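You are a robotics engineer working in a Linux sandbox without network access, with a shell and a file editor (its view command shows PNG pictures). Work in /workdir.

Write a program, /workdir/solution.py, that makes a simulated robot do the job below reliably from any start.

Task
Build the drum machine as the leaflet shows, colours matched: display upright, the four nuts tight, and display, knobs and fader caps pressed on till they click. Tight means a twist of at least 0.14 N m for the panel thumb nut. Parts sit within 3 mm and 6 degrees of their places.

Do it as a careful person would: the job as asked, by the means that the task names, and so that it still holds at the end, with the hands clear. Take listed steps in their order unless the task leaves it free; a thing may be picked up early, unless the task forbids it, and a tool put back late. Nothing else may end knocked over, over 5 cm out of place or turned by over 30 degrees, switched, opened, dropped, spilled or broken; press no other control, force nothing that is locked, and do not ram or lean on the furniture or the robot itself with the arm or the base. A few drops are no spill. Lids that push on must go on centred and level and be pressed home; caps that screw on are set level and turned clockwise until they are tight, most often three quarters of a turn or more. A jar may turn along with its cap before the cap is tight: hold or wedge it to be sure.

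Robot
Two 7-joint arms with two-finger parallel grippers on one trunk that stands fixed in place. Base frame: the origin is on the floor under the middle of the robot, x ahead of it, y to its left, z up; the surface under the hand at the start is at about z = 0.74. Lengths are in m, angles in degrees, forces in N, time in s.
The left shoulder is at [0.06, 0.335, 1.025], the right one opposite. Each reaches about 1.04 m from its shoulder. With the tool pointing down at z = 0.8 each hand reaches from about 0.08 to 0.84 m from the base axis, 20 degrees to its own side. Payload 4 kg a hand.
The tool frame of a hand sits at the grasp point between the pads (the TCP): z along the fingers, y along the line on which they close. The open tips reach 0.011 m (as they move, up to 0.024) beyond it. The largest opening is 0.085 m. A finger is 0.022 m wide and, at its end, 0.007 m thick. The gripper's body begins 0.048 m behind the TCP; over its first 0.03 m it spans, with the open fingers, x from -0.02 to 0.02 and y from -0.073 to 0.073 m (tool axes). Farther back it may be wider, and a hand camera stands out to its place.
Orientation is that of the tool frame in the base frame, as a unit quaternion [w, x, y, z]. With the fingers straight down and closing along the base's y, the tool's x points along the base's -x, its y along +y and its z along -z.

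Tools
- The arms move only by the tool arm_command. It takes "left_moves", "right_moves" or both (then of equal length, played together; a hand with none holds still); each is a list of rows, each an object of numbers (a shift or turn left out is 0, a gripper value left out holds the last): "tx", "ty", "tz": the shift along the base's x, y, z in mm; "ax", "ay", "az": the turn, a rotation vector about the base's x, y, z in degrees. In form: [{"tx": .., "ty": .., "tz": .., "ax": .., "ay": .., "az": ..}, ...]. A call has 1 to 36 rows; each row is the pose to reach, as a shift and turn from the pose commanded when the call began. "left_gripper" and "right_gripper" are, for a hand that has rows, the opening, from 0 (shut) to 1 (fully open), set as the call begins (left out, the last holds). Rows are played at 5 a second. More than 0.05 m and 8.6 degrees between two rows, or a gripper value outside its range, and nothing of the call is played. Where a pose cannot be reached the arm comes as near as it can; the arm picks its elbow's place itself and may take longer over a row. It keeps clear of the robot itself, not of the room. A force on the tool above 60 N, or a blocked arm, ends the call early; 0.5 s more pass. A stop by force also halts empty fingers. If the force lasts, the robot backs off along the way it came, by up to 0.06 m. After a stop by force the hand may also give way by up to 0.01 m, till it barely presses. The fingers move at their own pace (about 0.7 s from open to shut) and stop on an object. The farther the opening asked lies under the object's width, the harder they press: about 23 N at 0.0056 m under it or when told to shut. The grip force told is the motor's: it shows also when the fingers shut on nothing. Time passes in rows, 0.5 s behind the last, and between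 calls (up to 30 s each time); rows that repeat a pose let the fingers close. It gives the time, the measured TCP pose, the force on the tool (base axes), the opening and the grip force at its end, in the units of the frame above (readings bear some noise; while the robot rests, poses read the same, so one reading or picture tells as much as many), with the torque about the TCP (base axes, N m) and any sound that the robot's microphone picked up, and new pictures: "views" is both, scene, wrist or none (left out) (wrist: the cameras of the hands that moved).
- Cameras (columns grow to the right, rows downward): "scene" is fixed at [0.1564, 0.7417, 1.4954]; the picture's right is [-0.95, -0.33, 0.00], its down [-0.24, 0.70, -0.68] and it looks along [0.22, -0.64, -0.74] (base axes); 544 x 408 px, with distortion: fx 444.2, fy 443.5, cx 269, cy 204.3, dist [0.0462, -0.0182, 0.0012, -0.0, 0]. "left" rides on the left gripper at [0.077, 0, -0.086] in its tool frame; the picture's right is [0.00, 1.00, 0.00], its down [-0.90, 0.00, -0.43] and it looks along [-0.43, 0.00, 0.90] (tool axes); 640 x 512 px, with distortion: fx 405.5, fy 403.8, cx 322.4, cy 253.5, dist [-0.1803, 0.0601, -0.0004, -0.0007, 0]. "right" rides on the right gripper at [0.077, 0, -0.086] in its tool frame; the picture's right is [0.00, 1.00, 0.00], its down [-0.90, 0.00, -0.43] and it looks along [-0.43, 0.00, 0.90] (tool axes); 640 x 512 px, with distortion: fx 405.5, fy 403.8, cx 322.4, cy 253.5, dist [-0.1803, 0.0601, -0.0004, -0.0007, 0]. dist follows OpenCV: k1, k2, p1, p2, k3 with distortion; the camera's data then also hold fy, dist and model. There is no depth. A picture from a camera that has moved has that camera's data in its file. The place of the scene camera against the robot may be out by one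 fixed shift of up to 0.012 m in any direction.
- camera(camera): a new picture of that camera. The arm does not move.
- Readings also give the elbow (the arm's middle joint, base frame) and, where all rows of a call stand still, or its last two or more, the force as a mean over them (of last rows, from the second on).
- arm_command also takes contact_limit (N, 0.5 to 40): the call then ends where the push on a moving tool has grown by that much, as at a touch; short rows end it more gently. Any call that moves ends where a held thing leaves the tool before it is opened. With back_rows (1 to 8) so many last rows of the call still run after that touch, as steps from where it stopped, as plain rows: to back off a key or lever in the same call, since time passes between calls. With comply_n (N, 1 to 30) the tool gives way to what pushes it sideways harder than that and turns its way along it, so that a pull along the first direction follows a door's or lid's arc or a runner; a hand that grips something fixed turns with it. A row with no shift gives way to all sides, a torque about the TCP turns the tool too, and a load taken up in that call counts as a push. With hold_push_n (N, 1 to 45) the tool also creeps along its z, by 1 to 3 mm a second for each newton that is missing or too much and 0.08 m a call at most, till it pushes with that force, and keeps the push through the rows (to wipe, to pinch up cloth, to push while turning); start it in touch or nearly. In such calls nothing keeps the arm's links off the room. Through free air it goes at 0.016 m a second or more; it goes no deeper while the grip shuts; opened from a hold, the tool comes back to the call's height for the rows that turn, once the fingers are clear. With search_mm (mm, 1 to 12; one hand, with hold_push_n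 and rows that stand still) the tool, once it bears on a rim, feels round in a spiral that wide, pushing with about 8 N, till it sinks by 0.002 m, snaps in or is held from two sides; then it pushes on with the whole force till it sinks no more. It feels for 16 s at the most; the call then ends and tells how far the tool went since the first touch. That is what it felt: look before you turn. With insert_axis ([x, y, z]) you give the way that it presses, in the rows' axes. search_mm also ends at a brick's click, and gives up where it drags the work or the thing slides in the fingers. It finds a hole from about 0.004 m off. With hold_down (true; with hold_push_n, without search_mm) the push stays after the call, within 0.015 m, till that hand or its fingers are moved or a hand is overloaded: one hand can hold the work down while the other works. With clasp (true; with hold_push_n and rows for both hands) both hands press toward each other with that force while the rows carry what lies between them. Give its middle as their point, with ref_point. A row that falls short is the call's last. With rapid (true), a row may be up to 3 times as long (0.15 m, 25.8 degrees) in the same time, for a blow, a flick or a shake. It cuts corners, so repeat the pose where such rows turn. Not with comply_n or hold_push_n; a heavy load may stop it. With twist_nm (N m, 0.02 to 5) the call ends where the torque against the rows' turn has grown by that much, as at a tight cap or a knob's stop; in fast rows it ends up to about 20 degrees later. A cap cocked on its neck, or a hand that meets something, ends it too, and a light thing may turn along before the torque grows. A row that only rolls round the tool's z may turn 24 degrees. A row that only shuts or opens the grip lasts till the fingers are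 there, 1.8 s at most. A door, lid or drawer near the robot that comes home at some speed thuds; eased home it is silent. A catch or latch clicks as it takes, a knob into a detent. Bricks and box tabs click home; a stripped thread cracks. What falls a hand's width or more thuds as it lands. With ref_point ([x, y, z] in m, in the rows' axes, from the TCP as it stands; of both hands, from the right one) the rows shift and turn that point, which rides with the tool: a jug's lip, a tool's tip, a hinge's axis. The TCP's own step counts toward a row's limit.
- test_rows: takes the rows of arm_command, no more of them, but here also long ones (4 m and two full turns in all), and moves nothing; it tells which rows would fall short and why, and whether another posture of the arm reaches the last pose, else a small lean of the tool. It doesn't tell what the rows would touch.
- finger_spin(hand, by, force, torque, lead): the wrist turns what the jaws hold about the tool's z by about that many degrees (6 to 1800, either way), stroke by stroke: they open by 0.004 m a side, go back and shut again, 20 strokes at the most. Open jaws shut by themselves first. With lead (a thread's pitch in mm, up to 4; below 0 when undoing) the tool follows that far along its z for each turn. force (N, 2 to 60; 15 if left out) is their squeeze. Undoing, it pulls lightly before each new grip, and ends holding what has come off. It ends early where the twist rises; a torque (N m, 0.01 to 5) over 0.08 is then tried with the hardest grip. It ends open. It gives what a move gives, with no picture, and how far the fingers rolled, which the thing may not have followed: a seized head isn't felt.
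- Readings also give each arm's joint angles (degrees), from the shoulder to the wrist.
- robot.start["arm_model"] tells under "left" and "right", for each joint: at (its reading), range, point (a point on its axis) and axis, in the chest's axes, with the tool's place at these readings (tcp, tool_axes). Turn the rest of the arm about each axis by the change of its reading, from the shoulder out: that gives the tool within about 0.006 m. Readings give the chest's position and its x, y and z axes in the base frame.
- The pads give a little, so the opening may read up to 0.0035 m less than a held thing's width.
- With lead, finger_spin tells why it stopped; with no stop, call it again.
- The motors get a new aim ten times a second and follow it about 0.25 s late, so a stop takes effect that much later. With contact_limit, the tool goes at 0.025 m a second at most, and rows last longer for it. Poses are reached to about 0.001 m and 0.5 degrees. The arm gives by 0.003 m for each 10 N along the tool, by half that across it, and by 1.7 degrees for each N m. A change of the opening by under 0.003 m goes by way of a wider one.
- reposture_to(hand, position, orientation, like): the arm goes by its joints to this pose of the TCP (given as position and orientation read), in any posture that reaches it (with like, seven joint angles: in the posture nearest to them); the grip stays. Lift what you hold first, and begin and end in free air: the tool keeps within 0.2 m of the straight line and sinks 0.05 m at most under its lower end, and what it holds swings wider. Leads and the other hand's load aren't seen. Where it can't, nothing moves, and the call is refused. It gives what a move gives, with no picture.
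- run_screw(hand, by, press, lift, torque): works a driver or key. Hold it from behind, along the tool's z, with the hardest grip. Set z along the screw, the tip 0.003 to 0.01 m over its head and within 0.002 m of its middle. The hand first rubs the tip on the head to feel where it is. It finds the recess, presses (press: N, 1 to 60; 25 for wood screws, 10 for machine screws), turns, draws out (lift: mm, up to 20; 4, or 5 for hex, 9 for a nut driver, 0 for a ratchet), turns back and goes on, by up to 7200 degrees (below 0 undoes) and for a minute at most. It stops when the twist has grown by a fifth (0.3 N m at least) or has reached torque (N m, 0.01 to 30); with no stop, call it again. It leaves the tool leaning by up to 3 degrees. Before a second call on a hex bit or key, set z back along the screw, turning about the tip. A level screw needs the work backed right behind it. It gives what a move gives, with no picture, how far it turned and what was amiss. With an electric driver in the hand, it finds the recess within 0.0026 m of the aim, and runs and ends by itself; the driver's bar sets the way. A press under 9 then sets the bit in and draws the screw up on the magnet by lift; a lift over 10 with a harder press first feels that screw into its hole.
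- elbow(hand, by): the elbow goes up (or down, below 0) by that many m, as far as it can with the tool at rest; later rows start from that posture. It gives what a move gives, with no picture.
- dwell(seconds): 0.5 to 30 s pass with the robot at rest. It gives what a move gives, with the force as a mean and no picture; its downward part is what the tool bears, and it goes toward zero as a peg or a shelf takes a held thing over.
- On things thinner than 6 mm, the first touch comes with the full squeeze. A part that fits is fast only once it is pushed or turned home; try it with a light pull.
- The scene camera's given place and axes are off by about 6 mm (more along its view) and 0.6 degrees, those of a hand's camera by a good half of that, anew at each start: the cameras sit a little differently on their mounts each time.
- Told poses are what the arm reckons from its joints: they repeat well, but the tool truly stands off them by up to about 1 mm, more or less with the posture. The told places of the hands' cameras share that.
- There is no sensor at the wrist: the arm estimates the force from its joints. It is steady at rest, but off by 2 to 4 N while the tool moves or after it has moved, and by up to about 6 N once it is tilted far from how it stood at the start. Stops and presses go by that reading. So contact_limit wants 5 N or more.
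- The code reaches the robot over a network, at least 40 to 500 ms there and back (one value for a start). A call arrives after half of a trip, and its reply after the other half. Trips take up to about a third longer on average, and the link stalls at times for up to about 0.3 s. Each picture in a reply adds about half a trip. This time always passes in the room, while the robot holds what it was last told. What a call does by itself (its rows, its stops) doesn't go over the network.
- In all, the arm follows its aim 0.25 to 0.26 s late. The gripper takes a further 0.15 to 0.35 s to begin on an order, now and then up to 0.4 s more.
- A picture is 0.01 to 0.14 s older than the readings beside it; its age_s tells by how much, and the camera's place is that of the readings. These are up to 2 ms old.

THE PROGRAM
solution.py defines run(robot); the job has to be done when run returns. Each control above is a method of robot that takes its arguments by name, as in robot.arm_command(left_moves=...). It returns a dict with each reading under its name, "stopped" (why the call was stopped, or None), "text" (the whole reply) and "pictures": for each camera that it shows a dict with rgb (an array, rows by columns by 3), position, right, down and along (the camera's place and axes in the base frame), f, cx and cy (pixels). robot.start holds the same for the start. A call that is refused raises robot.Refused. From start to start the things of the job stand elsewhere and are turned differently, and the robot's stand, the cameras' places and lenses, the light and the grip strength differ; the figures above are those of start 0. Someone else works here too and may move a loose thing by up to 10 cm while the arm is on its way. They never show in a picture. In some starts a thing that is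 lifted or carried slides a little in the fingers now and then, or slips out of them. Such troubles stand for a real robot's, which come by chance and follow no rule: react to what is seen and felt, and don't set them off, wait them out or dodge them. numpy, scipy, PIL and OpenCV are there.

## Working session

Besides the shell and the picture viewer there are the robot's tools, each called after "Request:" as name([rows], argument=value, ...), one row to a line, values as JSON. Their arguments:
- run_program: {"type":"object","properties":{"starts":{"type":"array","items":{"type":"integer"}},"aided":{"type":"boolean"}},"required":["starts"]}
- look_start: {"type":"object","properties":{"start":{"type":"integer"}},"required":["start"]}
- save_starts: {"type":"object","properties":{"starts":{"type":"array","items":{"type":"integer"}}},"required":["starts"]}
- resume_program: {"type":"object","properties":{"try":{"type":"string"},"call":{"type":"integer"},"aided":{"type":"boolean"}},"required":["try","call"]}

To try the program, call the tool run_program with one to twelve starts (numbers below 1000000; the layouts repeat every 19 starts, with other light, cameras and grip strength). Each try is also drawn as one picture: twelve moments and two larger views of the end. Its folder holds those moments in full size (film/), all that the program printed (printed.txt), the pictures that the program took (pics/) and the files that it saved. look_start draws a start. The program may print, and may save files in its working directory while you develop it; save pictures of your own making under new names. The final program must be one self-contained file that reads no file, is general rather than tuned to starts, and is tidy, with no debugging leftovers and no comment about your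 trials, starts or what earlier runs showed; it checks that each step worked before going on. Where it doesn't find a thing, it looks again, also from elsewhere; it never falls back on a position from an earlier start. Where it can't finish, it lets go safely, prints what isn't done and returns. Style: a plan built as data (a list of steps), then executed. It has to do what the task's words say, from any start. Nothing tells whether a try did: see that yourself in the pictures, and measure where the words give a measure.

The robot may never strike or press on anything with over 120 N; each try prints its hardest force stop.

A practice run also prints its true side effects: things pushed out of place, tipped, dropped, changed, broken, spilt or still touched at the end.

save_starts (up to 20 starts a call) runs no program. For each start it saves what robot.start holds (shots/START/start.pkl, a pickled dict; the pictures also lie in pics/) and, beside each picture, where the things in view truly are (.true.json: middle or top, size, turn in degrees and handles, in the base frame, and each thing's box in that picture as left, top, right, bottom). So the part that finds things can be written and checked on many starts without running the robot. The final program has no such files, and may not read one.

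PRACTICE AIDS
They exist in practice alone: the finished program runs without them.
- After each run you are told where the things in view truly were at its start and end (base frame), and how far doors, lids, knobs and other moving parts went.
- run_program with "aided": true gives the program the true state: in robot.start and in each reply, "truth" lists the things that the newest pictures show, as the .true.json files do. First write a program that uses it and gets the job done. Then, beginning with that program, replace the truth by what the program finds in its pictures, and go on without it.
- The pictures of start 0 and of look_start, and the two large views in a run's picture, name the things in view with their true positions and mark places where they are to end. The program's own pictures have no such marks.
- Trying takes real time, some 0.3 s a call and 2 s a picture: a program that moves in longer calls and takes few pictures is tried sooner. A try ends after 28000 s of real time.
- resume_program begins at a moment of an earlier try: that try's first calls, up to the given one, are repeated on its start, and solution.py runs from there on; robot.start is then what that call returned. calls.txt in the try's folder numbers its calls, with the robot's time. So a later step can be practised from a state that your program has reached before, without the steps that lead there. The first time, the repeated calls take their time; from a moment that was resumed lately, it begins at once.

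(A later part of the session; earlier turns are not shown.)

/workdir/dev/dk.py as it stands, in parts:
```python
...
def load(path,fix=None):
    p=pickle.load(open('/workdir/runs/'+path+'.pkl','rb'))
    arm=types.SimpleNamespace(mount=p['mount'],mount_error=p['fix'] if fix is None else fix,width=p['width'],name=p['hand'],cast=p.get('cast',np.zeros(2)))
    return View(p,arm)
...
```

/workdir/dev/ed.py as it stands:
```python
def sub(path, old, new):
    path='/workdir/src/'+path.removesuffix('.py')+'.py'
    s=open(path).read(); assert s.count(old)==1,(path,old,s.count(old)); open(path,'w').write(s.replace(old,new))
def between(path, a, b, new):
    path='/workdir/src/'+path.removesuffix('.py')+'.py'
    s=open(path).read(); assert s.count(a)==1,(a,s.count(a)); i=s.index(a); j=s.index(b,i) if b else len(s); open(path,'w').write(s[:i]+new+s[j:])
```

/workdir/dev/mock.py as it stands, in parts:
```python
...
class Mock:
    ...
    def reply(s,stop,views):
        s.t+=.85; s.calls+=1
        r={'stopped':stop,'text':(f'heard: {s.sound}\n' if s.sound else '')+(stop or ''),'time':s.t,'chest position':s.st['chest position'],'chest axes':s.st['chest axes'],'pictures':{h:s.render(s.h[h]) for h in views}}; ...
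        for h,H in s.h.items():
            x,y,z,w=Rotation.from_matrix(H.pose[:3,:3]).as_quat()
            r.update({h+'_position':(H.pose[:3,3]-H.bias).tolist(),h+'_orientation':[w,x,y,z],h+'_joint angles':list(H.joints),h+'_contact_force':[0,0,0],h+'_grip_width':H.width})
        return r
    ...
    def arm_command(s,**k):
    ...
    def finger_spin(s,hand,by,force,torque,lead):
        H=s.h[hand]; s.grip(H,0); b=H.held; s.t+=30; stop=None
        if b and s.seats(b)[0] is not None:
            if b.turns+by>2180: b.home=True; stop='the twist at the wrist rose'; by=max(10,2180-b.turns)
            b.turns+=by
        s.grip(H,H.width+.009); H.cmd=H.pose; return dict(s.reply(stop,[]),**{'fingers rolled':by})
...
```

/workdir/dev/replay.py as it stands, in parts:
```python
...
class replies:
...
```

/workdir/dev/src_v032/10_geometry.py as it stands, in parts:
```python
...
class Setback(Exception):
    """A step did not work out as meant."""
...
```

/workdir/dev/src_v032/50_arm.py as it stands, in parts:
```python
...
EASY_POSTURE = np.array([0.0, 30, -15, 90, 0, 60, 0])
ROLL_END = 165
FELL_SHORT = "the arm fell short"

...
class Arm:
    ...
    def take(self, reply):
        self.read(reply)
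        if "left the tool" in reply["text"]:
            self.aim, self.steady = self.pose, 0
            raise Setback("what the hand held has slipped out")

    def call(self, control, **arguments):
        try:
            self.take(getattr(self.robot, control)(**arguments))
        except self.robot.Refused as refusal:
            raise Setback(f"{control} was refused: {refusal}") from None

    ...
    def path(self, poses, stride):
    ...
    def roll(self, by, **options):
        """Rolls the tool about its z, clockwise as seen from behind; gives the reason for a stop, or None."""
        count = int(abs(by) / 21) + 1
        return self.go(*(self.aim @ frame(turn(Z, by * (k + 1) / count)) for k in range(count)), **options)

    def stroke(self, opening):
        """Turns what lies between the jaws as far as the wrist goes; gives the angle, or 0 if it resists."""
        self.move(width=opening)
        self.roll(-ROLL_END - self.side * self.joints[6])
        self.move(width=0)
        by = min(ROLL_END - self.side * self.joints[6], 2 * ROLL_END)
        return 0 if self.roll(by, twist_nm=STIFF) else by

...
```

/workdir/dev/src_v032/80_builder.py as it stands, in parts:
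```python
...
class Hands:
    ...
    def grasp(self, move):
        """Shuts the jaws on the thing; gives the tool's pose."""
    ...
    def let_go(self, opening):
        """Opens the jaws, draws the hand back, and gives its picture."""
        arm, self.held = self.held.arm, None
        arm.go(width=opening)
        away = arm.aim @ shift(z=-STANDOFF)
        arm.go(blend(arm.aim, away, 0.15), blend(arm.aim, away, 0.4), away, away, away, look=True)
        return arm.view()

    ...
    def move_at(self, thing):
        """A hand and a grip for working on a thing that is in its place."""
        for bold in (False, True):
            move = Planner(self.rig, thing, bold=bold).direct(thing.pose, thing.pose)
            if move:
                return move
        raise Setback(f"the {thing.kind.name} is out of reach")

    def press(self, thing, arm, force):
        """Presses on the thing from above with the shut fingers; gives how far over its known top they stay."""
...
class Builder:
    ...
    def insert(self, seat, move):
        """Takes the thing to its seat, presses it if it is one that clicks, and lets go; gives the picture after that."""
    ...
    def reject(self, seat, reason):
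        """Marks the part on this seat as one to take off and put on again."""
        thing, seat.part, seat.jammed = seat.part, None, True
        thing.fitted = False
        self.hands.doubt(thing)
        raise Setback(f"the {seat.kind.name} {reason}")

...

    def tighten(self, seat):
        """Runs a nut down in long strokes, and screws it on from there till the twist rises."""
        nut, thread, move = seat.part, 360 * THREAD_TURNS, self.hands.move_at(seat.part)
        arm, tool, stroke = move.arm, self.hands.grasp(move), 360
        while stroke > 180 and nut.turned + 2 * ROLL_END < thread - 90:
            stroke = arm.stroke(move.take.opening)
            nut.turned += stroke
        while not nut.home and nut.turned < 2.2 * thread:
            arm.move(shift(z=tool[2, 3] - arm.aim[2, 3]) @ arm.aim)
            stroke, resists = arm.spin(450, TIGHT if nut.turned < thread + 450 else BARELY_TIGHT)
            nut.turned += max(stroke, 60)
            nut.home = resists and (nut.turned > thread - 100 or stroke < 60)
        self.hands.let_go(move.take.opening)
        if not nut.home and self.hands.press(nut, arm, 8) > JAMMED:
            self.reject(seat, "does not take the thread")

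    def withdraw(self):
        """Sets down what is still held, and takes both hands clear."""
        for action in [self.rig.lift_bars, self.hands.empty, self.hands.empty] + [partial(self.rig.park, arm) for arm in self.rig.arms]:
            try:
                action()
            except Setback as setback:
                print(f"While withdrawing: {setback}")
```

Request:
resume_program(try="032_start92", call=232)

```text
start 92: the program ran to its end; ended at 764 s after 3 calls; force stops 0; side effects: drums panel is still touched; picture: runs/035_start92/film.png
truly, at the start (base frame, m): drum machine case middle [0.541, -0.006, 0.769], turned -90.0 degrees; drum circuit board middle [0.563, 0.284, 0.776], turned -90.0 degrees; red drum pad middle [0.421, 0.038, 0.759], turned -103.0 degrees; orange drum pad middle [0.34, 0.339, 0.759], turned 154.0 degrees; yellow drum pad middle [0.318, 0.027, 0.757], turned -147.0 degrees; red drum pad middle [0.426, 0.208, 0.759], turned 137.0 degrees; orange drum pad middle [0.364, 0.472, 0.75], turned -66.0 degrees; yellow drum pad middle [0.433, 0.368, 0.759], turned -20.0 degrees; drum machine panel middle [0.556, -0.296, 0.777], turned -90.0 degrees; tempo display middle [0.289, 0.248, 0.749], turned 136.0 degrees; panel thumb nut middle [0.653, -0.106, 0.755], turned -38.0 degrees; panel thumb nut middle [0.332, -0.275, 0.755], turned -104.0 degrees; panel thumb nut middle [0.453, 0.157, 0.755], turned -8.0 degrees; panel thumb nut middle [0.425, 0.101, 0.755], turned -151.0 degrees; red encoder knob middle [0.292, -0.242, 0.749], turned -35.0 degrees; yellow encoder knob middle [0.43, -0.331, 0.758], turned 27.0 degrees
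truly, at the end (base frame, m): drum machine case middle [0.538, 0.008, 0.769], turned -91.0 degrees; drum circuit board middle [0.539, 0.007, 0.776], turned -91.0 degrees; red drum pad middle [0.535, 0.08, 0.774], turned -92.0 degrees; orange drum pad middle [0.49, 0.037, 0.774], turned 89.0 degrees; yellow drum pad middle [0.488, -0.007, 0.774], turned 178.0 degrees; red drum pad middle [0.491, 0.081, 0.774], turned 179.0 degrees; orange drum pad middle [0.534, 0.036, 0.774], turned -91.0 degrees; yellow drum pad middle [0.533, -0.008, 0.774], turned -92.0 degrees; drum machine panel middle [0.538, 0.009, 0.791], turned -92.0 degrees; tempo display middle [0.583, -0.063, 0.772], turned -91.0 degrees; panel thumb nut middle [0.653, -0.106, 0.755], turned -38.0 degrees; panel thumb nut middle [0.469, 0.122, 0.785], turned 36.0 degrees; panel thumb nut middle [0.453, 0.157, 0.755], turned -8.0 degrees; red encoder knob middle [0.292, -0.242, 0.749], turned -35.0 degrees; yellow encoder knob middle [0.43, -0.33, 0.758], turned 27.0 degrees; green encoder knob middle [0.348, -0.075, 0.758], turned 173.0 degrees
time: 763.5 | left_position: [0.4706, 0.1069, 0.8105] | left_orientation: [-0.002, 0.893, -0.449, 0.01] | left_contact_force: [-1.7, 0.8, 3.0] | left_ft_torque: [0.13, -0.01, 0.16] | left_grip_width: 0.0856 | left_finger_force: 0.6 | left_joint angles: [15.6, 39.6, -19.7, 101.2, 19.4, 41.5, 7.9] | stopped: the force on the tool changed by as much as was asked; the commanded pose is now the measured one | fingers rolled: 260.0 | strokes: 2
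```

```bash
cd /workdir; ls runs/035_start92/pics runs/034_start92/pics; python3 - <<'EOF'
import cv2,glob,numpy as np
fs=sorted(glob.glob('/workdir/runs/035_start92/pics/*.png'))+sorted(glob.glob('/workdir/runs/034_start92/pics/*.png'))[:1]
ims=[cv2.resize(cv2.imread(f),(640,512)) for f in fs]
cv2.imwrite('/workdir/view/a.png',np.hstack(ims))
EOF
cat > solution.py <<'EOF'
def run(robot):
    def show(r):
        print(" | ".join(l for l in r["text"].splitlines() if not l.startswith(("right", "chest", "left_elbow", "left joints"))))
    show(robot.finger_spin(hand="left", by=255, force=25, torque=0.2, lead=0.5))
    show(robot.finger_spin(hand="left", by=195, force=25, torque=0.2, lead=0.5))
EOF
```

```text
runs/034_start92/pics:
281_left.json
281_left.png
284_left.json
284_left.png
286_left.json
286_left.png
288_left.json
288_left.png
289_left.json
289_left.png

runs/035_start92/pics:
283_left.json
283_left.png
284_scene.json
284_scene.png
```

View /workdir/view/a.png

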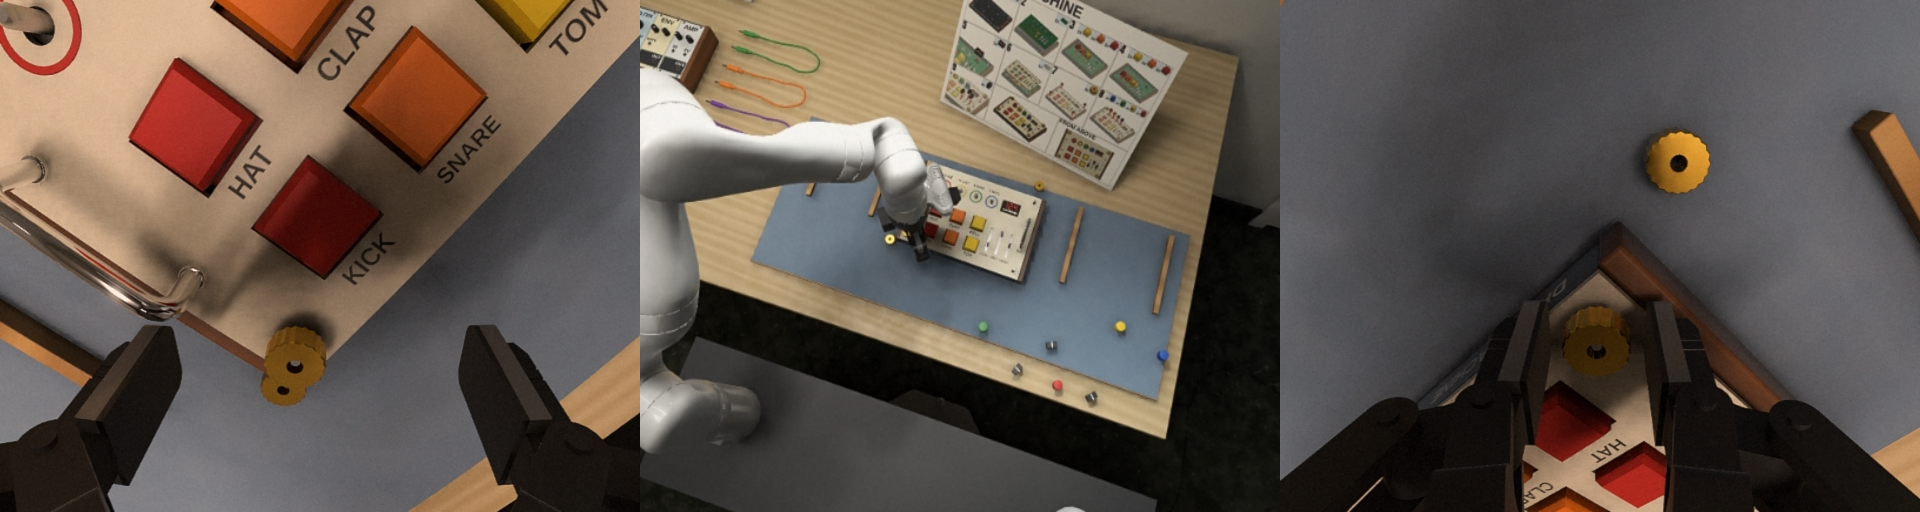

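Request:
resume_program(try="032_start92", call=232)

```text
start 92: the program ran to its end; ended at 769 s after 2 calls; force stops 0; side effects: none; picture: runs/036_start92/film.png
truly, at the start (base frame, m): drum machine case middle [0.541, -0.006, 0.769], turned -90.0 degrees; drum circuit board middle [0.563, 0.284, 0.776], turned -90.0 degrees; red drum pad middle [0.421, 0.038, 0.759], turned -103.0 degrees; orange drum pad middle [0.34, 0.339, 0.759], turned 154.0 degrees; yellow drum pad middle [0.318, 0.027, 0.757], turned -147.0 degrees; red drum pad middle [0.426, 0.208, 0.759], turned 137.0 degrees; orange drum pad middle [0.364, 0.472, 0.75], turned -66.0 degrees; yellow drum pad middle [0.433, 0.368, 0.759], turned -20.0 degrees; drum machine panel middle [0.556, -0.296, 0.777], turned -90.0 degrees; tempo display middle [0.289, 0.248, 0.749], turned 136.0 degrees; panel thumb nut middle [0.653, -0.106, 0.755], turned -38.0 degrees; panel thumb nut middle [0.332, -0.275, 0.755], turned -104.0 degrees; panel thumb nut middle [0.453, 0.157, 0.755], turned -8.0 degrees; panel thumb nut middle [0.425, 0.101, 0.755], turned -151.0 degrees; red encoder knob middle [0.292, -0.242, 0.749], turned -35.0 degrees; yellow encoder knob middle [0.43, -0.331, 0.758], turned 27.0 degrees
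truly, at the end (base frame, m): drum machine case middle [0.541, -0.006, 0.769], turned -90.0 degrees; drum circuit board middle [0.542, -0.006, 0.776], turned -90.0 degrees; red drum pad middle [0.536, 0.065, 0.774], turned -90.0 degrees; orange drum pad middle [0.492, 0.021, 0.774], turned 90.0 degrees; yellow drum pad middle [0.491, -0.022, 0.774], turned 180.0 degrees; red drum pad middle [0.492, 0.066, 0.774], turned -180.0 degrees; orange drum pad middle [0.536, 0.022, 0.774], turned -90.0 degrees; yellow drum pad middle [0.536, -0.023, 0.774], turned -90.0 degrees; drum machine panel middle [0.541, -0.006, 0.791], turned -90.0 degrees; tempo display middle [0.587, -0.076, 0.772], turned -90.0 degrees; panel thumb nut middle [0.653, -0.106, 0.755], turned -38.0 degrees; panel thumb nut middle [0.47, 0.107, 0.784], turned -119.0 degrees; panel thumb nut middle [0.453, 0.157, 0.755], turned -8.0 degrees; panel thumb nut middle [0.614, 0.106, 0.784], turned -173.0 degrees; red encoder knob middle [0.292, -0.242, 0.749], turned -35.0 degrees; yellow encoder knob middle [0.43, -0.331, 0.758], turned 27.0 degrees
time: 739.7 | left_position: [0.4695, 0.1068, 0.8024] | left_orientation: [0.001, 0.41, 0.912, 0.0] | left_contact_force: [-0.5, 0.6, 1.2] | left_mean force: [-0.66, 0.3, 0.86] | left_ft_torque: [0.15, 0.01, 0.0] | left_grip_width: 0.0297 | left_finger_force: 0.0 | left_joint angles: [-4.8, 54.5, -57.5, 99.8, 54.0, 58.0, 154.7] | fingers rolled: 255.0 | strokes: 2
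time: 769.1 | left_position: [0.4694, 0.1065, 0.8025] | left_orientation: [0.003, 0.064, 0.998, -0.001] | left_contact_force: [0.5, 1.2, 0.0] | left_mean force: [0.28, 1.38, 0.45] | left_ft_torque: [-0.14, 0.1, 0.02] | left_grip_width: 0.0304 | left_finger_force: 0.1 | left_joint angles: [-0.4, 49.4, -47.7, 100.2, 45.8, 51.6, 119.8] | fingers rolled: 177.0 | strokes: 3 | stopped: the twist at the wrist rose to the torque asked for
```

```bash
cd /workdir/dev; cat > t_spin.py <<'EOF'
import pickle,glob,sys,numpy as np
from scipy.spatial.transform import Rotation as R
def yaw(r,h):
    w,x,y,z=r[h+'_orientation']; return np.degrees(2*np.arctan2(x,y))
for run in sorted(glob.glob(f'/workdir/runs/{sys.argv[1]}_*')):
    try: f=open(run+'/replies.pkl','rb')
    except FileNotFoundError: continue
    prev=None
    while True:
        try: r=pickle.load(f)
        except EOFError: break
        if isinstance(r,str): continue
        if 'fingers rolled' in r:
            h=min(('left','right'),key=lambda h:r[h+'_position'][2])
            a,b=prev[h+'_joint angles'],r[h+'_joint angles']
            allow=[l.split(':')[1] for l in prev['text'].splitlines() if 'allow' in l and l.startswith(h)]
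            print(run[-7:],h[0],f"dt{r['time']-prev['time']:.0f} roll{r['fingers rolled']:.0f}/{r['strokes']} j3 {a[2]:.0f}>{b[2]:.0f} j5 {a[4]:.0f}>{b[4]:.0f} j7 {a[6]:.0f}>{b[6]:.0f} dyaw {(yaw(r,h)-yaw(prev,h)+180)%360-180:.0f}",allow,(r['stopped'] or '')[:9])
        prev=r
EOF
python3 t_spin.py 026; python3 t_spin.py 031
```

```text
start57 l dt41 roll327/4 j3 -58>-29 j5 54>27 j7 97>38 dyaw -76 [' [80.0, -340.0]'] the twist
start57 l dt42 roll331/5 j3 -65>-30 j5 60>29 j7 71>8 dyaw -89 [' [110.0, -360.0]'] the twist
start57 l dt40 roll347/4 j3 -52>-28 j5 49>26 j7 95>40 dyaw -70 [' [90.0, -340.0]'] the twist
start57 l dt52 roll430/5 j3 -44>-9 j5 42>8 j7 132>2 dyaw -143 [' [50.0, -330.0]'] the twist
start58 r dt28 roll206/3 j3 65>50 j5 -59>-46 j7 -107>-115 dyaw 2 [' [70.0, -340.0]'] the twist
start58 r dt40 roll376/4 j3 57>31 j5 -51>-29 j7 -88>-66 dyaw -38 [' [100.0, -350.0]'] the twist
start58 r dt41 roll402/4 j3 70>57 j5 -60>-52 j7 -82>-106 dyaw 17 [' [100.0, -360.0]'] the twist
start58 r dt42 roll384/4 j3 54>34 j5 -50>-33 j7 -88>-71 dyaw -29 [' [100.0, -350.0]'] the twist
start60 l dt53 roll430/5 j3 -53>-9 j5 50>8 j7 126>-16 dyaw -157 [' [50.0, -320.0]'] the twist
start60 l dt52 roll441/5 j3 -60>-22 j5 56>21 j7 85>19 dyaw -89 [' [100.0, -340.0]'] the twist
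start60 l dt43 roll273/4 j3 -53>-17 j5 50>16 j7 115>1 dyaw -129 [' [60.0, -330.0]'] the twist
start60 r dt27 roll195/3 j3 54>40 j5 -50>-37 j7 -121>-110 dyaw -16 [' [60.0, -330.0]'] the twist
start63 r dt44 roll450/4 j3 63>19 j5 -58>-18 j7 -117>-44 dyaw -90 [' [60.0, -330.0]'] 
start63 r dt15 roll55/2 j3 19>20 j5 -18>-19 j7 -44>-58 dyaw 15 [' [140.0, -250.0]'] the twist
start63 r dt55 roll310/6 j3 65>31 j5 -58>-29 j7 -87>-58 dyaw -47 [' [90.0, -340.0]'] the twist
start63 l dt39 roll303/4 j3 -53>-20 j5 50>19 j7 94>4 dyaw -109 [' [90.0, -340.0]'] the twist
start63 r dt41 roll416/4 j3 63>48 j5 -56>-44 j7 -86>-110 dyaw 16 [' [100.0, -350.0]'] the twist
start65 r dt49 roll336/5 j3 63>26 j5 -56>-24 j7 -92>-39 dyaw -73 [' [90.0, -340.0]'] the twist
start65 r dt51 roll390/5 j3 52>12 j5 -48>-11 j7 -132>-5 dyaw -140 [' [40.0, -330.0]'] the twist
start65 l dt34 roll450/4 j3 13>-6 j5 -12>7 j7 -56>22 dyaw 90 [' [270.0, -140.0]'] 
start65 l dt35 roll450/4 j3 -6>-26 j5 7>26 j7 22>101 dyaw 90 [' [180.0, -230.0]'] 
start65 l dt45 roll450/4 j3 -26>-4 j5 26>6 j7 101>22 dyaw -91 [' [90.0, -320.0]'] 
start65 l dt27 roll173/4 j3 -4>-6 j5 6>6 j7 22>27 dyaw 5 [' [180.0, -230.0]'] the twist
start65 l dt44 roll435/5 j3 -61>-58 j5 56>54 j7 78>133 dyaw 52 [' [110.0, -350.0]'] the twist
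start66 l dt37 roll243/4 j3 -57>-22 j5 54>20 j7 106>12 dyaw -111 [' [70.0, -330.0]'] the twist
start66 l dt36 roll450/4 j3 -57>-56 j5 53>53 j7 78>168 dyaw 90 [' [110.0, -350.0]'] 
start66 l dt22 roll22/2 j3 -56>-18 j5 52>18 j7 168>40 dyaw -155 [' [20.0, -360.0]'] the twist
start66 l dt41 roll354/4 j3 -60>-36 j5 56>34 j7 89>54 dyaw -49 [' [90.0, -340.0]'] the twist
start66 l dt56 roll400/6 j3 -52>-31 j5 50>30 j7 130>101 dyaw -36 [' [40.0, -320.0]'] the twist
start67 l dt52 roll413/5 j3 -43>-2 j5 41>2 j7 135>-31 dyaw -180 [' [40.0, -330.0]'] the twist
start67 l dt44 roll367/4 j3 -64>-50 j5 59>47 j7 89>109 dyaw 13 [' [90.0, -340.0]'] the twist
start67 l dt53 roll430/5 j3 -53>-9 j5 50>8 j7 126>-24 dyaw -166 [' [50.0, -330.0]'] the twist
start67 r dt53 roll397/5 j3 54>15 j5 -50>-14 j7 -127>-22 dyaw -119 [' [50.0, -330.0]'] the twist
start69 l dt39 roll243/4 j3 -54>-22 j5 51>20 j7 110>22 dyaw -103 [' [70.0, -330.0]'] the twist
start69 l dt44 roll433/5 j3 -55>-50 j5 52>47 j7 80>116 dyaw 32 [' [110.0, -350.0]'] the twist
start69 l dt38 roll293/4 j3 -61>-20 j5 57>20 j7 95>-4 dyaw -123 [' [80.0, -340.0]'] the twist
start69 l dt41 roll356/4 j3 -51>-32 j5 48>31 j7 133>112 dyaw -26 [' [40.0, -320.0]'] the twist
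start71 l dt43 roll354/4 j3 -53>-31 j5 49>29 j7 95>58 dyaw -49 [' [90.0, -340.0]'] the twist
start71 r dt54 roll431/5 j3 56>7 j5 -52>-7 j7 -124>-4 dyaw -140 [' [50.0, -330.0]'] the twist
start71 l dt42 roll416/4 j3 -52>-51 j5 49>48 j7 90>125 dyaw 34 [' [100.0, -350.0]'] the twist
start71 l dt51 roll280/5 j3 -47>-11 j5 44>11 j7 118>-0 dyaw -134 [' [60.0, -330.0]'] the twist
start73 l dt37 roll253/4 j3 -60>-30 j5 56>28 j7 101>35 dyaw -81 [' [80.0, -340.0]'] the twist
start73 l dt44 roll450/4 j3 -56>-23 j5 52>22 j7 86>20 dyaw -90 [' [100.0, -360.0]'] 
start73 l dt13 roll2/2 j3 -23>-25 j5 22>24 j7 20>25 dyaw 7 [' [190.0, -270.0]'] the twist
start73 l dt40 roll283/4 j3 -62>-23 j5 59>22 j7 106>-1 dyaw -126 [' [70.0, -340.0]'] the twist
start73 r dt37 roll252/4 j3 59>21 j5 -54>-20 j7 -97>-14 dyaw -104 [' [80.0, -340.0]'] the twist
start74 l dt42 roll405/4 j3 -64>-48 j5 59>46 j7 87>107 dyaw 13 [' [90.0, -340.0]'] the twist
start74 l dt28 roll205/4 j3 -62>-48 j5 57>47 j7 63>52 dyaw -20 [' [120.0, -350.0]'] the twist
start74 r dt42 roll390/4 j3 62>45 j5 -55>-41 j7 -81>-96 dyaw 5 [' [100.0, -350.0]'] the twist
start74 r dt37 roll243/4 j3 60>25 j5 -55>-23 j7 -106>-30 dyaw -93 [' [70.0, -340.0]'] the twist
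start75 l dt46 roll450/4 j3 -56>-19 j5 53>18 j7 121>45 dyaw -90 [' [50.0, -320.0]'] 
start75 l dt12 roll2/2 j3 -19>-20 j5 18>19 j7 45>52 dyaw 8 [' [140.0, -240.0]'] the twist
start75 l dt54 roll366/5 j3 -60>-41 j5 57>39 j7 87>78 dyaw -21 [' [90.0, -350.0]'] the twist
start75 r dt40 roll303/4 j3 54>18 j5 -49>-17 j7 -96>-25 dyaw -92 [' [90.0, -340.0]'] the twist
start75 r dt49 roll381/5 j3 54>12 j5 -51>-11 j7 -135>3 dyaw -150 [' [40.0, -330.0]'] the twist
start78 l dt37 roll231/4 j3 -63>-23 j5 59>22 j7 106>2 dyaw -122 [' [70.0, -340.0]'] the twist
start78 l dt42 roll355/5 j3 -59>-47 j5 54>45 j7 80>91 dyaw 4 [' [110.0, -350.0]'] the twist
start78 l dt39 roll293/4 j3 -56>-19 j5 52>18 j7 97>3 dyaw -115 [' [80.0, -340.0]'] the twist
start78 r dt52 roll391/5 j3 44>9 j5 -41>-8 j7 -133>-12 dyaw -133 [' [40.0, -330.0]'] the twist
start80 l dt40 roll347/4 j3 -57>-31 j5 53>30 j7 93>49 dyaw -59 [' [90.0, -340.0]'] the twist
start80 l dt29 roll248/4 j3 -31>-36 j5 31>36 j7 86>95 dyaw 14 [' [120.0, -350.0]'] the twist
start80 r dt41 roll390/4 j3 58>37 j5 -52>-34 j7 -86>-85 dyaw -13 [' [100.0, -340.0]'] the twist
start80 r dt31 roll217/3 j3 63>47 j5 -58>-43 j7 -115>-107 dyaw -14 [' [60.0, -330.0]'] the twist
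start82 r dt28 roll147/3 j3 50>33 j5 -46>-31 j7 -125>-88 dyaw -43 [' [50.0, -330.0]'] the twist
start82 l dt28 roll220/4 j3 -53>-48 j5 51>48 j7 82>83 dyaw -1 [' [110.0, -360.0]'] the twist
start82 l dt41 roll354/4 j3 -62>-40 j5 58>38 j7 91>64 dyaw -38 [' [90.0, -340.0]'] the twist
start82 r dt41 roll354/4 j3 58>33 j5 -51>-30 j7 -92>-64 dyaw -43 [' [90.0, -350.0]'] the twist
start88 l dt39 roll272/4 j3 -62>-17 j5 58>16 j7 111>-15 dyaw -146 [' [70.0, -330.0]'] the twist
start88 l dt45 roll450/5 j3 -56>-48 j5 53>45 j7 80>129 dyaw 44 [' [110.0, -350.0]'] 
start88 l dt12 roll11/2 j3 -48>-51 j5 45>48 j7 129>141 dyaw 13 [' [60.0, -360.0]'] the twist
start88 l dt48 roll357/5 j3 -57>-38 j5 53>36 j7 97>76 dyaw -32 [' [80.0, -340.0]'] the twist
```

```bash
cd /workdir; cat > solution.py <<'EOF'
def run(robot):
    def show(r):
        print(" | ".join(l for l in r["text"].splitlines() if not l.startswith(("right", "chest", "left_elbow", "left joints"))))
    robot.dwell(seconds=1.3)
    show(robot.finger_spin(hand="left", by=450, force=25, torque=0.2, lead=0.5))
EOF
```

```text
(no output)
```

Request:
resume_program(try="032_start92", call=232)

```text
start 92: the program ran to its end; ended at 765 s after 2 calls; force stops 0; side effects: none; picture: runs/037_start92/film.png
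truly, at the start (base frame, m): drum machine case middle [0.541, -0.006, 0.769], turned -90.0 degrees; drum circuit board middle [0.563, 0.284, 0.776], turned -90.0 degrees; red drum pad middle [0.421, 0.038, 0.759], turned -103.0 degrees; orange drum pad middle [0.34, 0.339, 0.759], turned 154.0 degrees; yellow drum pad middle [0.318, 0.027, 0.757], turned -147.0 degrees; red drum pad middle [0.426, 0.208, 0.759], turned 137.0 degrees; orange drum pad middle [0.364, 0.472, 0.75], turned -66.0 degrees; yellow drum pad middle [0.433, 0.368, 0.759], turned -20.0 degrees; drum machine panel middle [0.556, -0.296, 0.777], turned -90.0 degrees; tempo display middle [0.289, 0.248, 0.749], turned 136.0 degrees; panel thumb nut middle [0.653, -0.106, 0.755], turned -38.0 degrees; panel thumb nut middle [0.332, -0.275, 0.755], turned -104.0 degrees; panel thumb nut middle [0.453, 0.157, 0.755], turned -8.0 degrees; panel thumb nut middle [0.425, 0.101, 0.755], turned -151.0 degrees; red encoder knob middle [0.292, -0.242, 0.749], turned -35.0 degrees; yellow encoder knob middle [0.43, -0.331, 0.758], turned 27.0 degrees
truly, at the end (base frame, m): drum machine case middle [0.541, -0.006, 0.769], turned -90.0 degrees; drum circuit board middle [0.542, -0.006, 0.776], turned -90.0 degrees; red drum pad middle [0.536, 0.065, 0.774], turned -90.0 degrees; orange drum pad middle [0.492, 0.021, 0.774], turned 90.0 degrees; yellow drum pad middle [0.491, -0.022, 0.774], turned 180.0 degrees; red drum pad middle [0.492, 0.066, 0.774], turned -180.0 degrees; orange drum pad middle [0.536, 0.022, 0.774], turned -90.0 degrees; yellow drum pad middle [0.536, -0.023, 0.774], turned -90.0 degrees; drum machine panel middle [0.541, -0.006, 0.791], turned -90.0 degrees; tempo display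 middle [0.587, -0.076, 0.772], turned -90.0 degrees; panel thumb nut middle [0.653, -0.106, 0.755], turned -38.0 degrees; panel thumb nut middle [0.47, 0.107, 0.784], turned -109.0 degrees; panel thumb nut middle [0.453, 0.157, 0.755], turned -8.0 degrees; panel thumb nut middle [0.614, 0.106, 0.784], turned -173.0 degrees; red encoder knob middle [0.292, -0.242, 0.749], turned -35.0 degrees; yellow encoder knob middle [0.43, -0.331, 0.758], turned 27.0 degrees
time: 765.4 | left_position: [0.4697, 0.1065, 0.8022] | left_orientation: [0.001, -0.026, 1.0, 0.0] | left_contact_force: [-1.1, 0.6, 0.2] | left_mean force: [-0.95, 0.42, 0.23] | left_ft_torque: [-0.01, -0.13, -0.01] | left_grip_width: 0.0304 | left_finger_force: 0.0 | left_joint angles: [-2.0, 51.1, -51.2, 99.8, 48.7, 54.0, 107.3] | fingers rolled: 377.0 | strokes: 4 | stopped: the twist at the wrist rose to the torque asked for
```

```bash
cd /workdir; cat > solution.py <<'EOF'
def run(robot):
    def show(r):
        print(" | ".join(l for l in r["text"].splitlines() if not l.startswith(("right", "chest", "left_elbow", "left_mean", "left_ft", "left_finger"))))
        return r
    r = robot.start
    for k in range(5):
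        j7 = r["left_joint angles"][6]
        if j7 > -20:
            robot.arm_command(left_moves=[{}], left_gripper=0.028 / 0.085)
            by = 165 + j7
            n = int(by / 21) + 1
            show(robot.arm_command(left_moves=[{"az": by * (i + 1) / n} for i in range(n)]))
        r = show(robot.finger_spin(hand="left", by=120, force=25, torque=0.2, lead=0.5))
EOF
```

```text
(no output)
```

Request:
resume_program(try="032_start92", call=232)

```text
start 92: the program ran to its end; ended at 781 s after 11 calls; force stops 0; side effects: none; picture: runs/038_start92/film.png
truly, at the start (base frame, m): drum machine case middle [0.541, -0.006, 0.769], turned -90.0 degrees; drum circuit board middle [0.563, 0.284, 0.776], turned -90.0 degrees; red drum pad middle [0.421, 0.038, 0.759], turned -103.0 degrees; orange drum pad middle [0.34, 0.339, 0.759], turned 154.0 degrees; yellow drum pad middle [0.318, 0.027, 0.757], turned -147.0 degrees; red drum pad middle [0.426, 0.208, 0.759], turned 137.0 degrees; orange drum pad middle [0.364, 0.472, 0.75], turned -66.0 degrees; yellow drum pad middle [0.433, 0.368, 0.759], turned -20.0 degrees; drum machine panel middle [0.556, -0.296, 0.777], turned -90.0 degrees; tempo display middle [0.289, 0.248, 0.749], turned 136.0 degrees; panel thumb nut middle [0.653, -0.106, 0.755], turned -38.0 degrees; panel thumb nut middle [0.332, -0.275, 0.755], turned -104.0 degrees; panel thumb nut middle [0.453, 0.157, 0.755], turned -8.0 degrees; panel thumb nut middle [0.425, 0.101, 0.755], turned -151.0 degrees; red encoder knob middle [0.292, -0.242, 0.749], turned -35.0 degrees; yellow encoder knob middle [0.43, -0.331, 0.758], turned 27.0 degrees
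truly, at the end (base frame, m): drum machine case middle [0.541, -0.006, 0.769], turned -90.0 degrees; drum circuit board middle [0.542, -0.007, 0.776], turned -90.0 degrees; red drum pad middle [0.536, 0.065, 0.774], turned -90.0 degrees; orange drum pad middle [0.492, 0.021, 0.774], turned 90.0 degrees; yellow drum pad middle [0.491, -0.022, 0.774], turned 180.0 degrees; red drum pad middle [0.492, 0.065, 0.774], turned -180.0 degrees; orange drum pad middle [0.536, 0.022, 0.774], turned -90.0 degrees; yellow drum pad middle [0.536, -0.023, 0.774], turned -90.0 degrees; drum machine panel middle [0.541, -0.006, 0.791], turned -90.0 degrees; tempo display middle [0.587, -0.076, 0.772], turned -90.0 degrees; panel thumb nut middle [0.653, -0.106, 0.755], turned -38.0 degrees; panel thumb nut middle [0.47, 0.106, 0.784], turned -104.0 degrees; panel thumb nut middle [0.453, 0.157, 0.755], turned -8.0 degrees; panel thumb nut middle [0.614, 0.106, 0.784], turned -172.0 degrees; red encoder knob middle [0.292, -0.242, 0.749], turned -35.0 degrees; yellow encoder knob middle [0.43, -0.331, 0.758], turned 27.0 degrees
time: 723.2 | left_position: [0.4695, 0.1059, 0.8051] | left_orientation: [-0.001, 0.685, 0.728, 0.001] | left_contact_force: [-0.9, 1.5, 0.1] | left_grip_width: 0.0275 | left_joint angles: [63.1, 50.5, 57.4, 102.2, -50.4, 57.3, -78.5] | left joints allow a turn about the tool's z of: [350.0, -110.0]
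time: 731.6 | left_position: [0.4691, 0.1067, 0.8049] | left_orientation: [-0.003, 0.973, -0.23, -0.001] | left_contact_force: [-1.5, 1.0, 1.1] | left_grip_width: 0.0288 | left_joint angles: [36.3, 38.8, 11.5, 101.1, -10.6, 41.4, 7.4] | fingers rolled: 120.0 | strokes: 2
time: 735.4 | left_position: [0.4696, 0.1071, 0.8054] | left_orientation: [0.002, 0.292, 0.956, -0.001] | left_contact_force: [-2.5, 0.9, -0.2] | left_grip_width: 0.0288 | left_joint angles: [70.0, 62.7, 77.3, 102.9, -65.2, 72.9, -120.0] | left joints allow a turn about the tool's z of: [360.0, -60.0]
time: 743.5 | left_position: [0.4699, 0.1064, 0.8051] | left_orientation: [0.0, 0.975, 0.223, 0.001] | left_contact_force: [-1.6, 1.2, -0.5] | left_grip_width: 0.0297 | left_joint angles: [49.2, 41.5, 32.0, 101.8, -29.6, 45.2, -28.1] | fingers rolled: 120.0 | strokes: 2
time: 752.2 | left_position: [0.4695, 0.1059, 0.8049] | left_orientation: [0.001, -0.681, 0.732, -0.001] | left_contact_force: [-0.9, 1.7, 0.6] | left_grip_width: 0.0288 | left_joint angles: [21.1, 39.4, -11.4, 100.6, 11.0, 41.0, 55.8] | fingers rolled: 120.0 | strokes: 2
time: 756.7 | left_position: [0.4699, 0.1059, 0.8049] | left_orientation: [-0.002, 0.449, 0.893, -0.002] | left_contact_force: [-0.3, 0.1, 0.3] | left_grip_width: 0.0288 | left_joint angles: [66.7, 56.0, 67.0, 102.1, -57.8, 64.7, -105.9] | left joints allow a turn about the tool's z of: [360.0, -80.0]
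time: 769.0 | left_position: [0.4697, 0.1063, 0.8051] | left_orientation: [-0.002, 0.624, 0.781, -0.001] | left_contact_force: [-0.6, 0.7, -0.3] | left_grip_width: 0.0288 | left_joint angles: [64.8, 52.7, 61.6, 102.1, -53.6, 60.3, -85.3] | fingers rolled: 11.0 | strokes: 2 | stopped: the twist at the wrist rose to the torque asked for
time: 780.6 | left_position: [0.4697, 0.1062, 0.805] | left_orientation: [-0.001, 0.651, 0.759, 0.001] | left_contact_force: [-1.5, 0.8, -0.9] | left_grip_width: 0.0288 | left_joint angles: [64.3, 51.9, 60.2, 102.2, -52.5, 59.1, -82.1] | fingers rolled: 2.0 | strokes: 2 | stopped: the twist at the wrist rose to the torque asked for
```

```bash
cd /workdir; cp dev/final_candidate_2.py solution.py; grep -h -A12 "STEP fit the.* nut" runs/026_start65/log.txt | head -0; grep -n "twist_nm" runs/026_start65/log.txt | cut -c1-230 | head -30
```

```text
164:[657 #187]     arm_comma right {'twist_nm': 0.35} [515.7, 16.3, 803.8] F [0.5, 0.3, 1.1] w 0.0183 Tz 0.2 j7 -92 []
165:[671 #191]     arm_comma right {'twist_nm': 0.35} [515.5, 16.9, 803.4] F [-0.5, -3.6, 0.0] w 0.0192 Tz 0.25 j7 -93 []
166:[683 #195]     arm_comma right {'twist_nm': 0.35} [515.5, 16.9, 803.6] F [-1.6, -2.5, 0.8] w 0.02 Tz 0.15 j7 -93 []
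167:[695 #199]     arm_comma right {'twist_nm': 0.35} [515.7, 16.8, 803.7] F [-0.1, -2.0, 3.7] w 0.0183 Tz 0.24 j7 -93 []
168:[707 #203]     arm_comma right {'twist_nm': 0.35} [515.2, 16.3, 803.8] F [-0.3, -4.1, 2.2] w 0.0183 Tz 0.16 j7 -93 []
169:[719 #207]     arm_comma right {'twist_nm': 0.35} [515.5, 16.8, 803.3] F [-0.9, -2.4, 2.1] w 0.0183 Tz 0.24 j7 -93 []
170:[731 #211]     arm_comma right {'twist_nm': 0.35} [515.2, 17.3, 802.9] F [-2.2, 0.7, 1.5] w 0.0196 Tz 0.2 j7 -92 []
185:[850 #234]     arm_comma right {'twist_nm': 0.35} [659.5, 12.6, 804.4] F [2.7, -0.9, 1.7] w 0.0196 Tz 0.11 j7 -134 []
186:[865 #238]     arm_comma right {'twist_nm': 0.35} [659.0, 11.5, 804.0] F [1.0, -3.2, 0.6] w 0.0183 Tz 0.14 j7 -134 []
187:[881 #242]     arm_comma right {'twist_nm': 0.35} [659.5, 12.9, 804.3] F [2.3, -0.4, -0.9] w 0.0196 Tz 0.2 j7 -135 []
188:[898 #246]     arm_comma right {'twist_nm': 0.35} [659.7, 13.1, 804.1] F [-0.7, -0.8, 1.5] w 0.0196 Tz 0.3 j7 -133 []
189:[914 #250]     arm_comma right {'twist_nm': 0.35} [659.7, 13.1, 804.9] F [1.8, -0.8, 0.2] w 0.0183 Tz 0.29 j7 -134 []
190:[929 #254]     arm_comma right {'twist_nm': 0.35} [659.4, 12.7, 804.5] F [3.3, -2.4, 1.6] w 0.02 Tz 0.19 j7 -133 []
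207:[1059 #279]     arm_comma left {'twist_nm': 0.35} [666.4, 236.8, 804.8] F [-0.5, -4.1, 0.4] w 0.0183 Tz 0.18 j7 100 []
208:[1073 #283]     arm_comma left {'twist_nm': 0.35} [666.1, 236.6, 804.4] F [-0.5, -2.8, 0.9] w 0.0183 Tz 0.25 j7 106 []
209:[1084 #287]     arm_comma left {'twist_nm': 0.35} [666.5, 237.3, 804.7] F [0.9, -0.4, 0.7] w 0.0183 Tz 0.25 j7 -56 ['stopped in row 4: the torque grew by the amount asked']
228:[1303 #316]     arm_comma left {'twist_nm': 0.35} [522.8, 241.7, 804.1] F [0.2, -2.4, 1.3] w 0.0183 Tz 0.06 j7 72 []
229:[1314 #320]     arm_comma left {'twist_nm': 0.35} [522.1, 241.3, 803.9] F [-0.1, -4.6, -0.4] w 0.0183 Tz 0.24 j7 72 []
230:[1326 #324]     arm_comma left {'twist_nm': 0.35} [522.1, 241.2, 803.9] F [1.6, -2.9, -1.0] w 0.0183 Tz 0.2 j7 86 []
231:[1338 #328]     arm_comma left {'twist_nm': 0.35} [522.1, 241.7, 804.1] F [-0.3, -0.8, -0.2] w 0.0196 Tz 0.2 j7 78 []
232:[1349 #332]     arm_comma left {'twist_nm': 0.35} [522.0, 241.4, 803.9] F [-0.9, -3.9, 0.6] w 0.0183 Tz 0.21 j7 81 []
233:[1360 #336]     arm_comma left {'twist_nm': 0.35} [522.4, 241.9, 804.0] F [1.0, -2.3, -0.6] w 0.02 Tz 0.21 j7 82 []
234:[1372 #340]     arm_comma left {'twist_nm': 0.35} [522.4, 242.0, 804.2] F [-0.7, 0.0, 0.8] w 0.0183 Tz 0.37 j7 79 []
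```

```bash
cd /workdir/dev; python3 - <<'EOF'
import sys; sys.path.insert(0,'/workdir/dev')
from ed import *
between('50_arm', '''    def stroke(self, opening):''', None, '''    def wind_back(self):
        """Rolls the open jaws back as far as the wrist goes."""
        self.roll(-ROLL_END - self.side * self.joints[6])

    def stroke(self, opening):
        """Turns what lies between the open jaws as far as the wrist goes, and opens them; gives the angle, or 0 if it resists."""
        self.wind_back()
        self.move(width=0)
        by = min(ROLL_END - self.side * self.joints[6], 2 * ROLL_END)
        stop = self.roll(by, twist_nm=STIFF)
        self.move(width=opening)
        return 0 if stop else by

    def spin(self, torque):
        """Screws on by a short stroke what lies between the open jaws; gives the angle, and whether the twist rose to the torque."""
        if self.side * self.joints[6] > ROLL_END - SHORT_STROKE - 25:
            self.wind_back()
        self.call("finger_spin", hand=self.name, by=SHORT_STROKE, force=25, torque=torque, lead=THREAD_PITCH)
        self.aim, self.steady, stop = self.pose, 0, self.reply["stopped"]
        if stop and "twist" not in stop:
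            raise Setback(stop)
        return abs(self.reply["fingers rolled"]), bool(stop)
''')
sub('50_arm', "ROLL_END = 165\n", "ROLL_END, SHORT_STROKE = 165, 120\n")
between('80_builder', '''    def tighten(self, seat):''', '''    def withdraw(self):''', '''    def tighten(self, seat):
        """Runs a nut down in long strokes, and screws it on in short ones till the twist rises; twice, if that comes early."""
        nut, thread, move = seat.part, 360 * THREAD_TURNS, self.hands.move_at(seat.part)
        arm, opening, stroke, rises = move.arm, move.take.opening, 360, 0
        self.hands.grasp(move)
        arm.move(width=opening)
        while stroke > 180 and nut.turned + 2 * ROLL_END < thread - 90:
            stroke = arm.stroke(opening)
            nut.turned += stroke
        while not nut.home and nut.turned < 2.2 * thread:
            stroke, resists = arm.spin(TIGHT if nut.turned < thread + 720 else BARELY_TIGHT)
            nut.turned += max(stroke, 30)
            rises = rises + 1 if resists else 0
            nut.home = rises > (nut.turned < thread - 100)
        self.hands.let_go(opening)
        if not nut.home:
            if self.hands.press(nut, arm, 8) > JAMMED:
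                self.reject(seat, "does not take the thread")
            print("A nut is all the way down, but the fingers slip on it before it is felt to be tight.")

''')
sub('80_builder', '''        arm.go(width=opening)
        away =''', '''        arm.go(width=max(opening, arm.width))
        away =''')
EOF
sed -n 1,124p mock.py | cut -c1-220 | grep -n "def \|assembly\|case" | head -40; cat dropper2.py
```

```text
7:def mark(o,z,c): return (Solid(o,z-.06,z+.06),c)
8:def skinned(kind,col):
24:    def __init__(s,kind,col,pose,skin_=None):
28:    def depth(s,P):
34:def heightmap(bodies,c,r):
39:def topple(b,others,rng):
42:    def z(c,R): Q=P@R.T+np.r_[c[:2],0]; return (under(Q)-Q[:,2]).max()
50:    def __init__(s,seed,trouble=''):
65:        s.case=Body(CASE,BLACK,frame(turn(Z,-90+r.uniform(-4,4)+180*(seed%5==3)),(cx,cy,top)))
68:        s.parts=[]; s.bodies=s.fixed+[s.case,s.board,s.panel]
82:    def seats(s,b):
83:        base={BOARD:(s.case,[(0,0,14)]),PANEL:(s.case,[(0,0,29)]),PAD:(s.board,[(*a,0) for a in STEMS]),DISPLAY:(s.board,[(*HEADER,0)]),NUT:(s.case,[(*a,29) for a in POSTS.values()]),KNOB:(s.board,[(*a,15) for a in SHAFT
89:    def fall(s,b):
93:    def topple(s,b): topple(b,[o for o in s.bodies if o is not b],s.rng); b.seat=None
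94:    def settle(s,b):
103:    def render(s,H):


# ---- dev: lets go of small parts on the way, to practise the recovery
_travel,_rng=Rig.travel,np.random.default_rng()
_owner=[None]
_binit=Builder.__init__
def _keep(s,robot): _binit(s,robot); _owner[0]=s
Builder.__init__=_keep
_last=[0]
def _lossy(self,arm,pose,**options):
    move=_owner[0].hands.held; joints=arm.posture(pose)
    if move and move.lifted and move.thing.kind in SMALL_KINDS and joints is not None and arm.is_plain(arm.joints) and arm.is_plain(joints) and arm.width>0.004 and _rng.random()<(0.5 if not _last[0] else 0.2):
        _last[0]=1
        path=arm.path([*self.way_over(arm,pose,joints),self.raised(pose),blend(self.raised(pose),pose,0.6),pose,pose,pose],0.048)
        k=int(_rng.integers(0,len(path)-3))
        if k: arm.move(*path[:k])
        note('DEV DROP',_th(move.thing),'seat' if move.seating else 'stage',f'{k}/{len(path)}',np.round(arm.pose[:3,3]*1e3).astype(int).tolist())
        try: arm.go(*path[k:k+4],width=move.grip.span+0.008)
        except Setback: pass
        raise Setback('dev drop')
    if move and move.lifted: _last[0]=0
    return _travel(self,arm,pose,**options)
Rig.travel=_lossy
```

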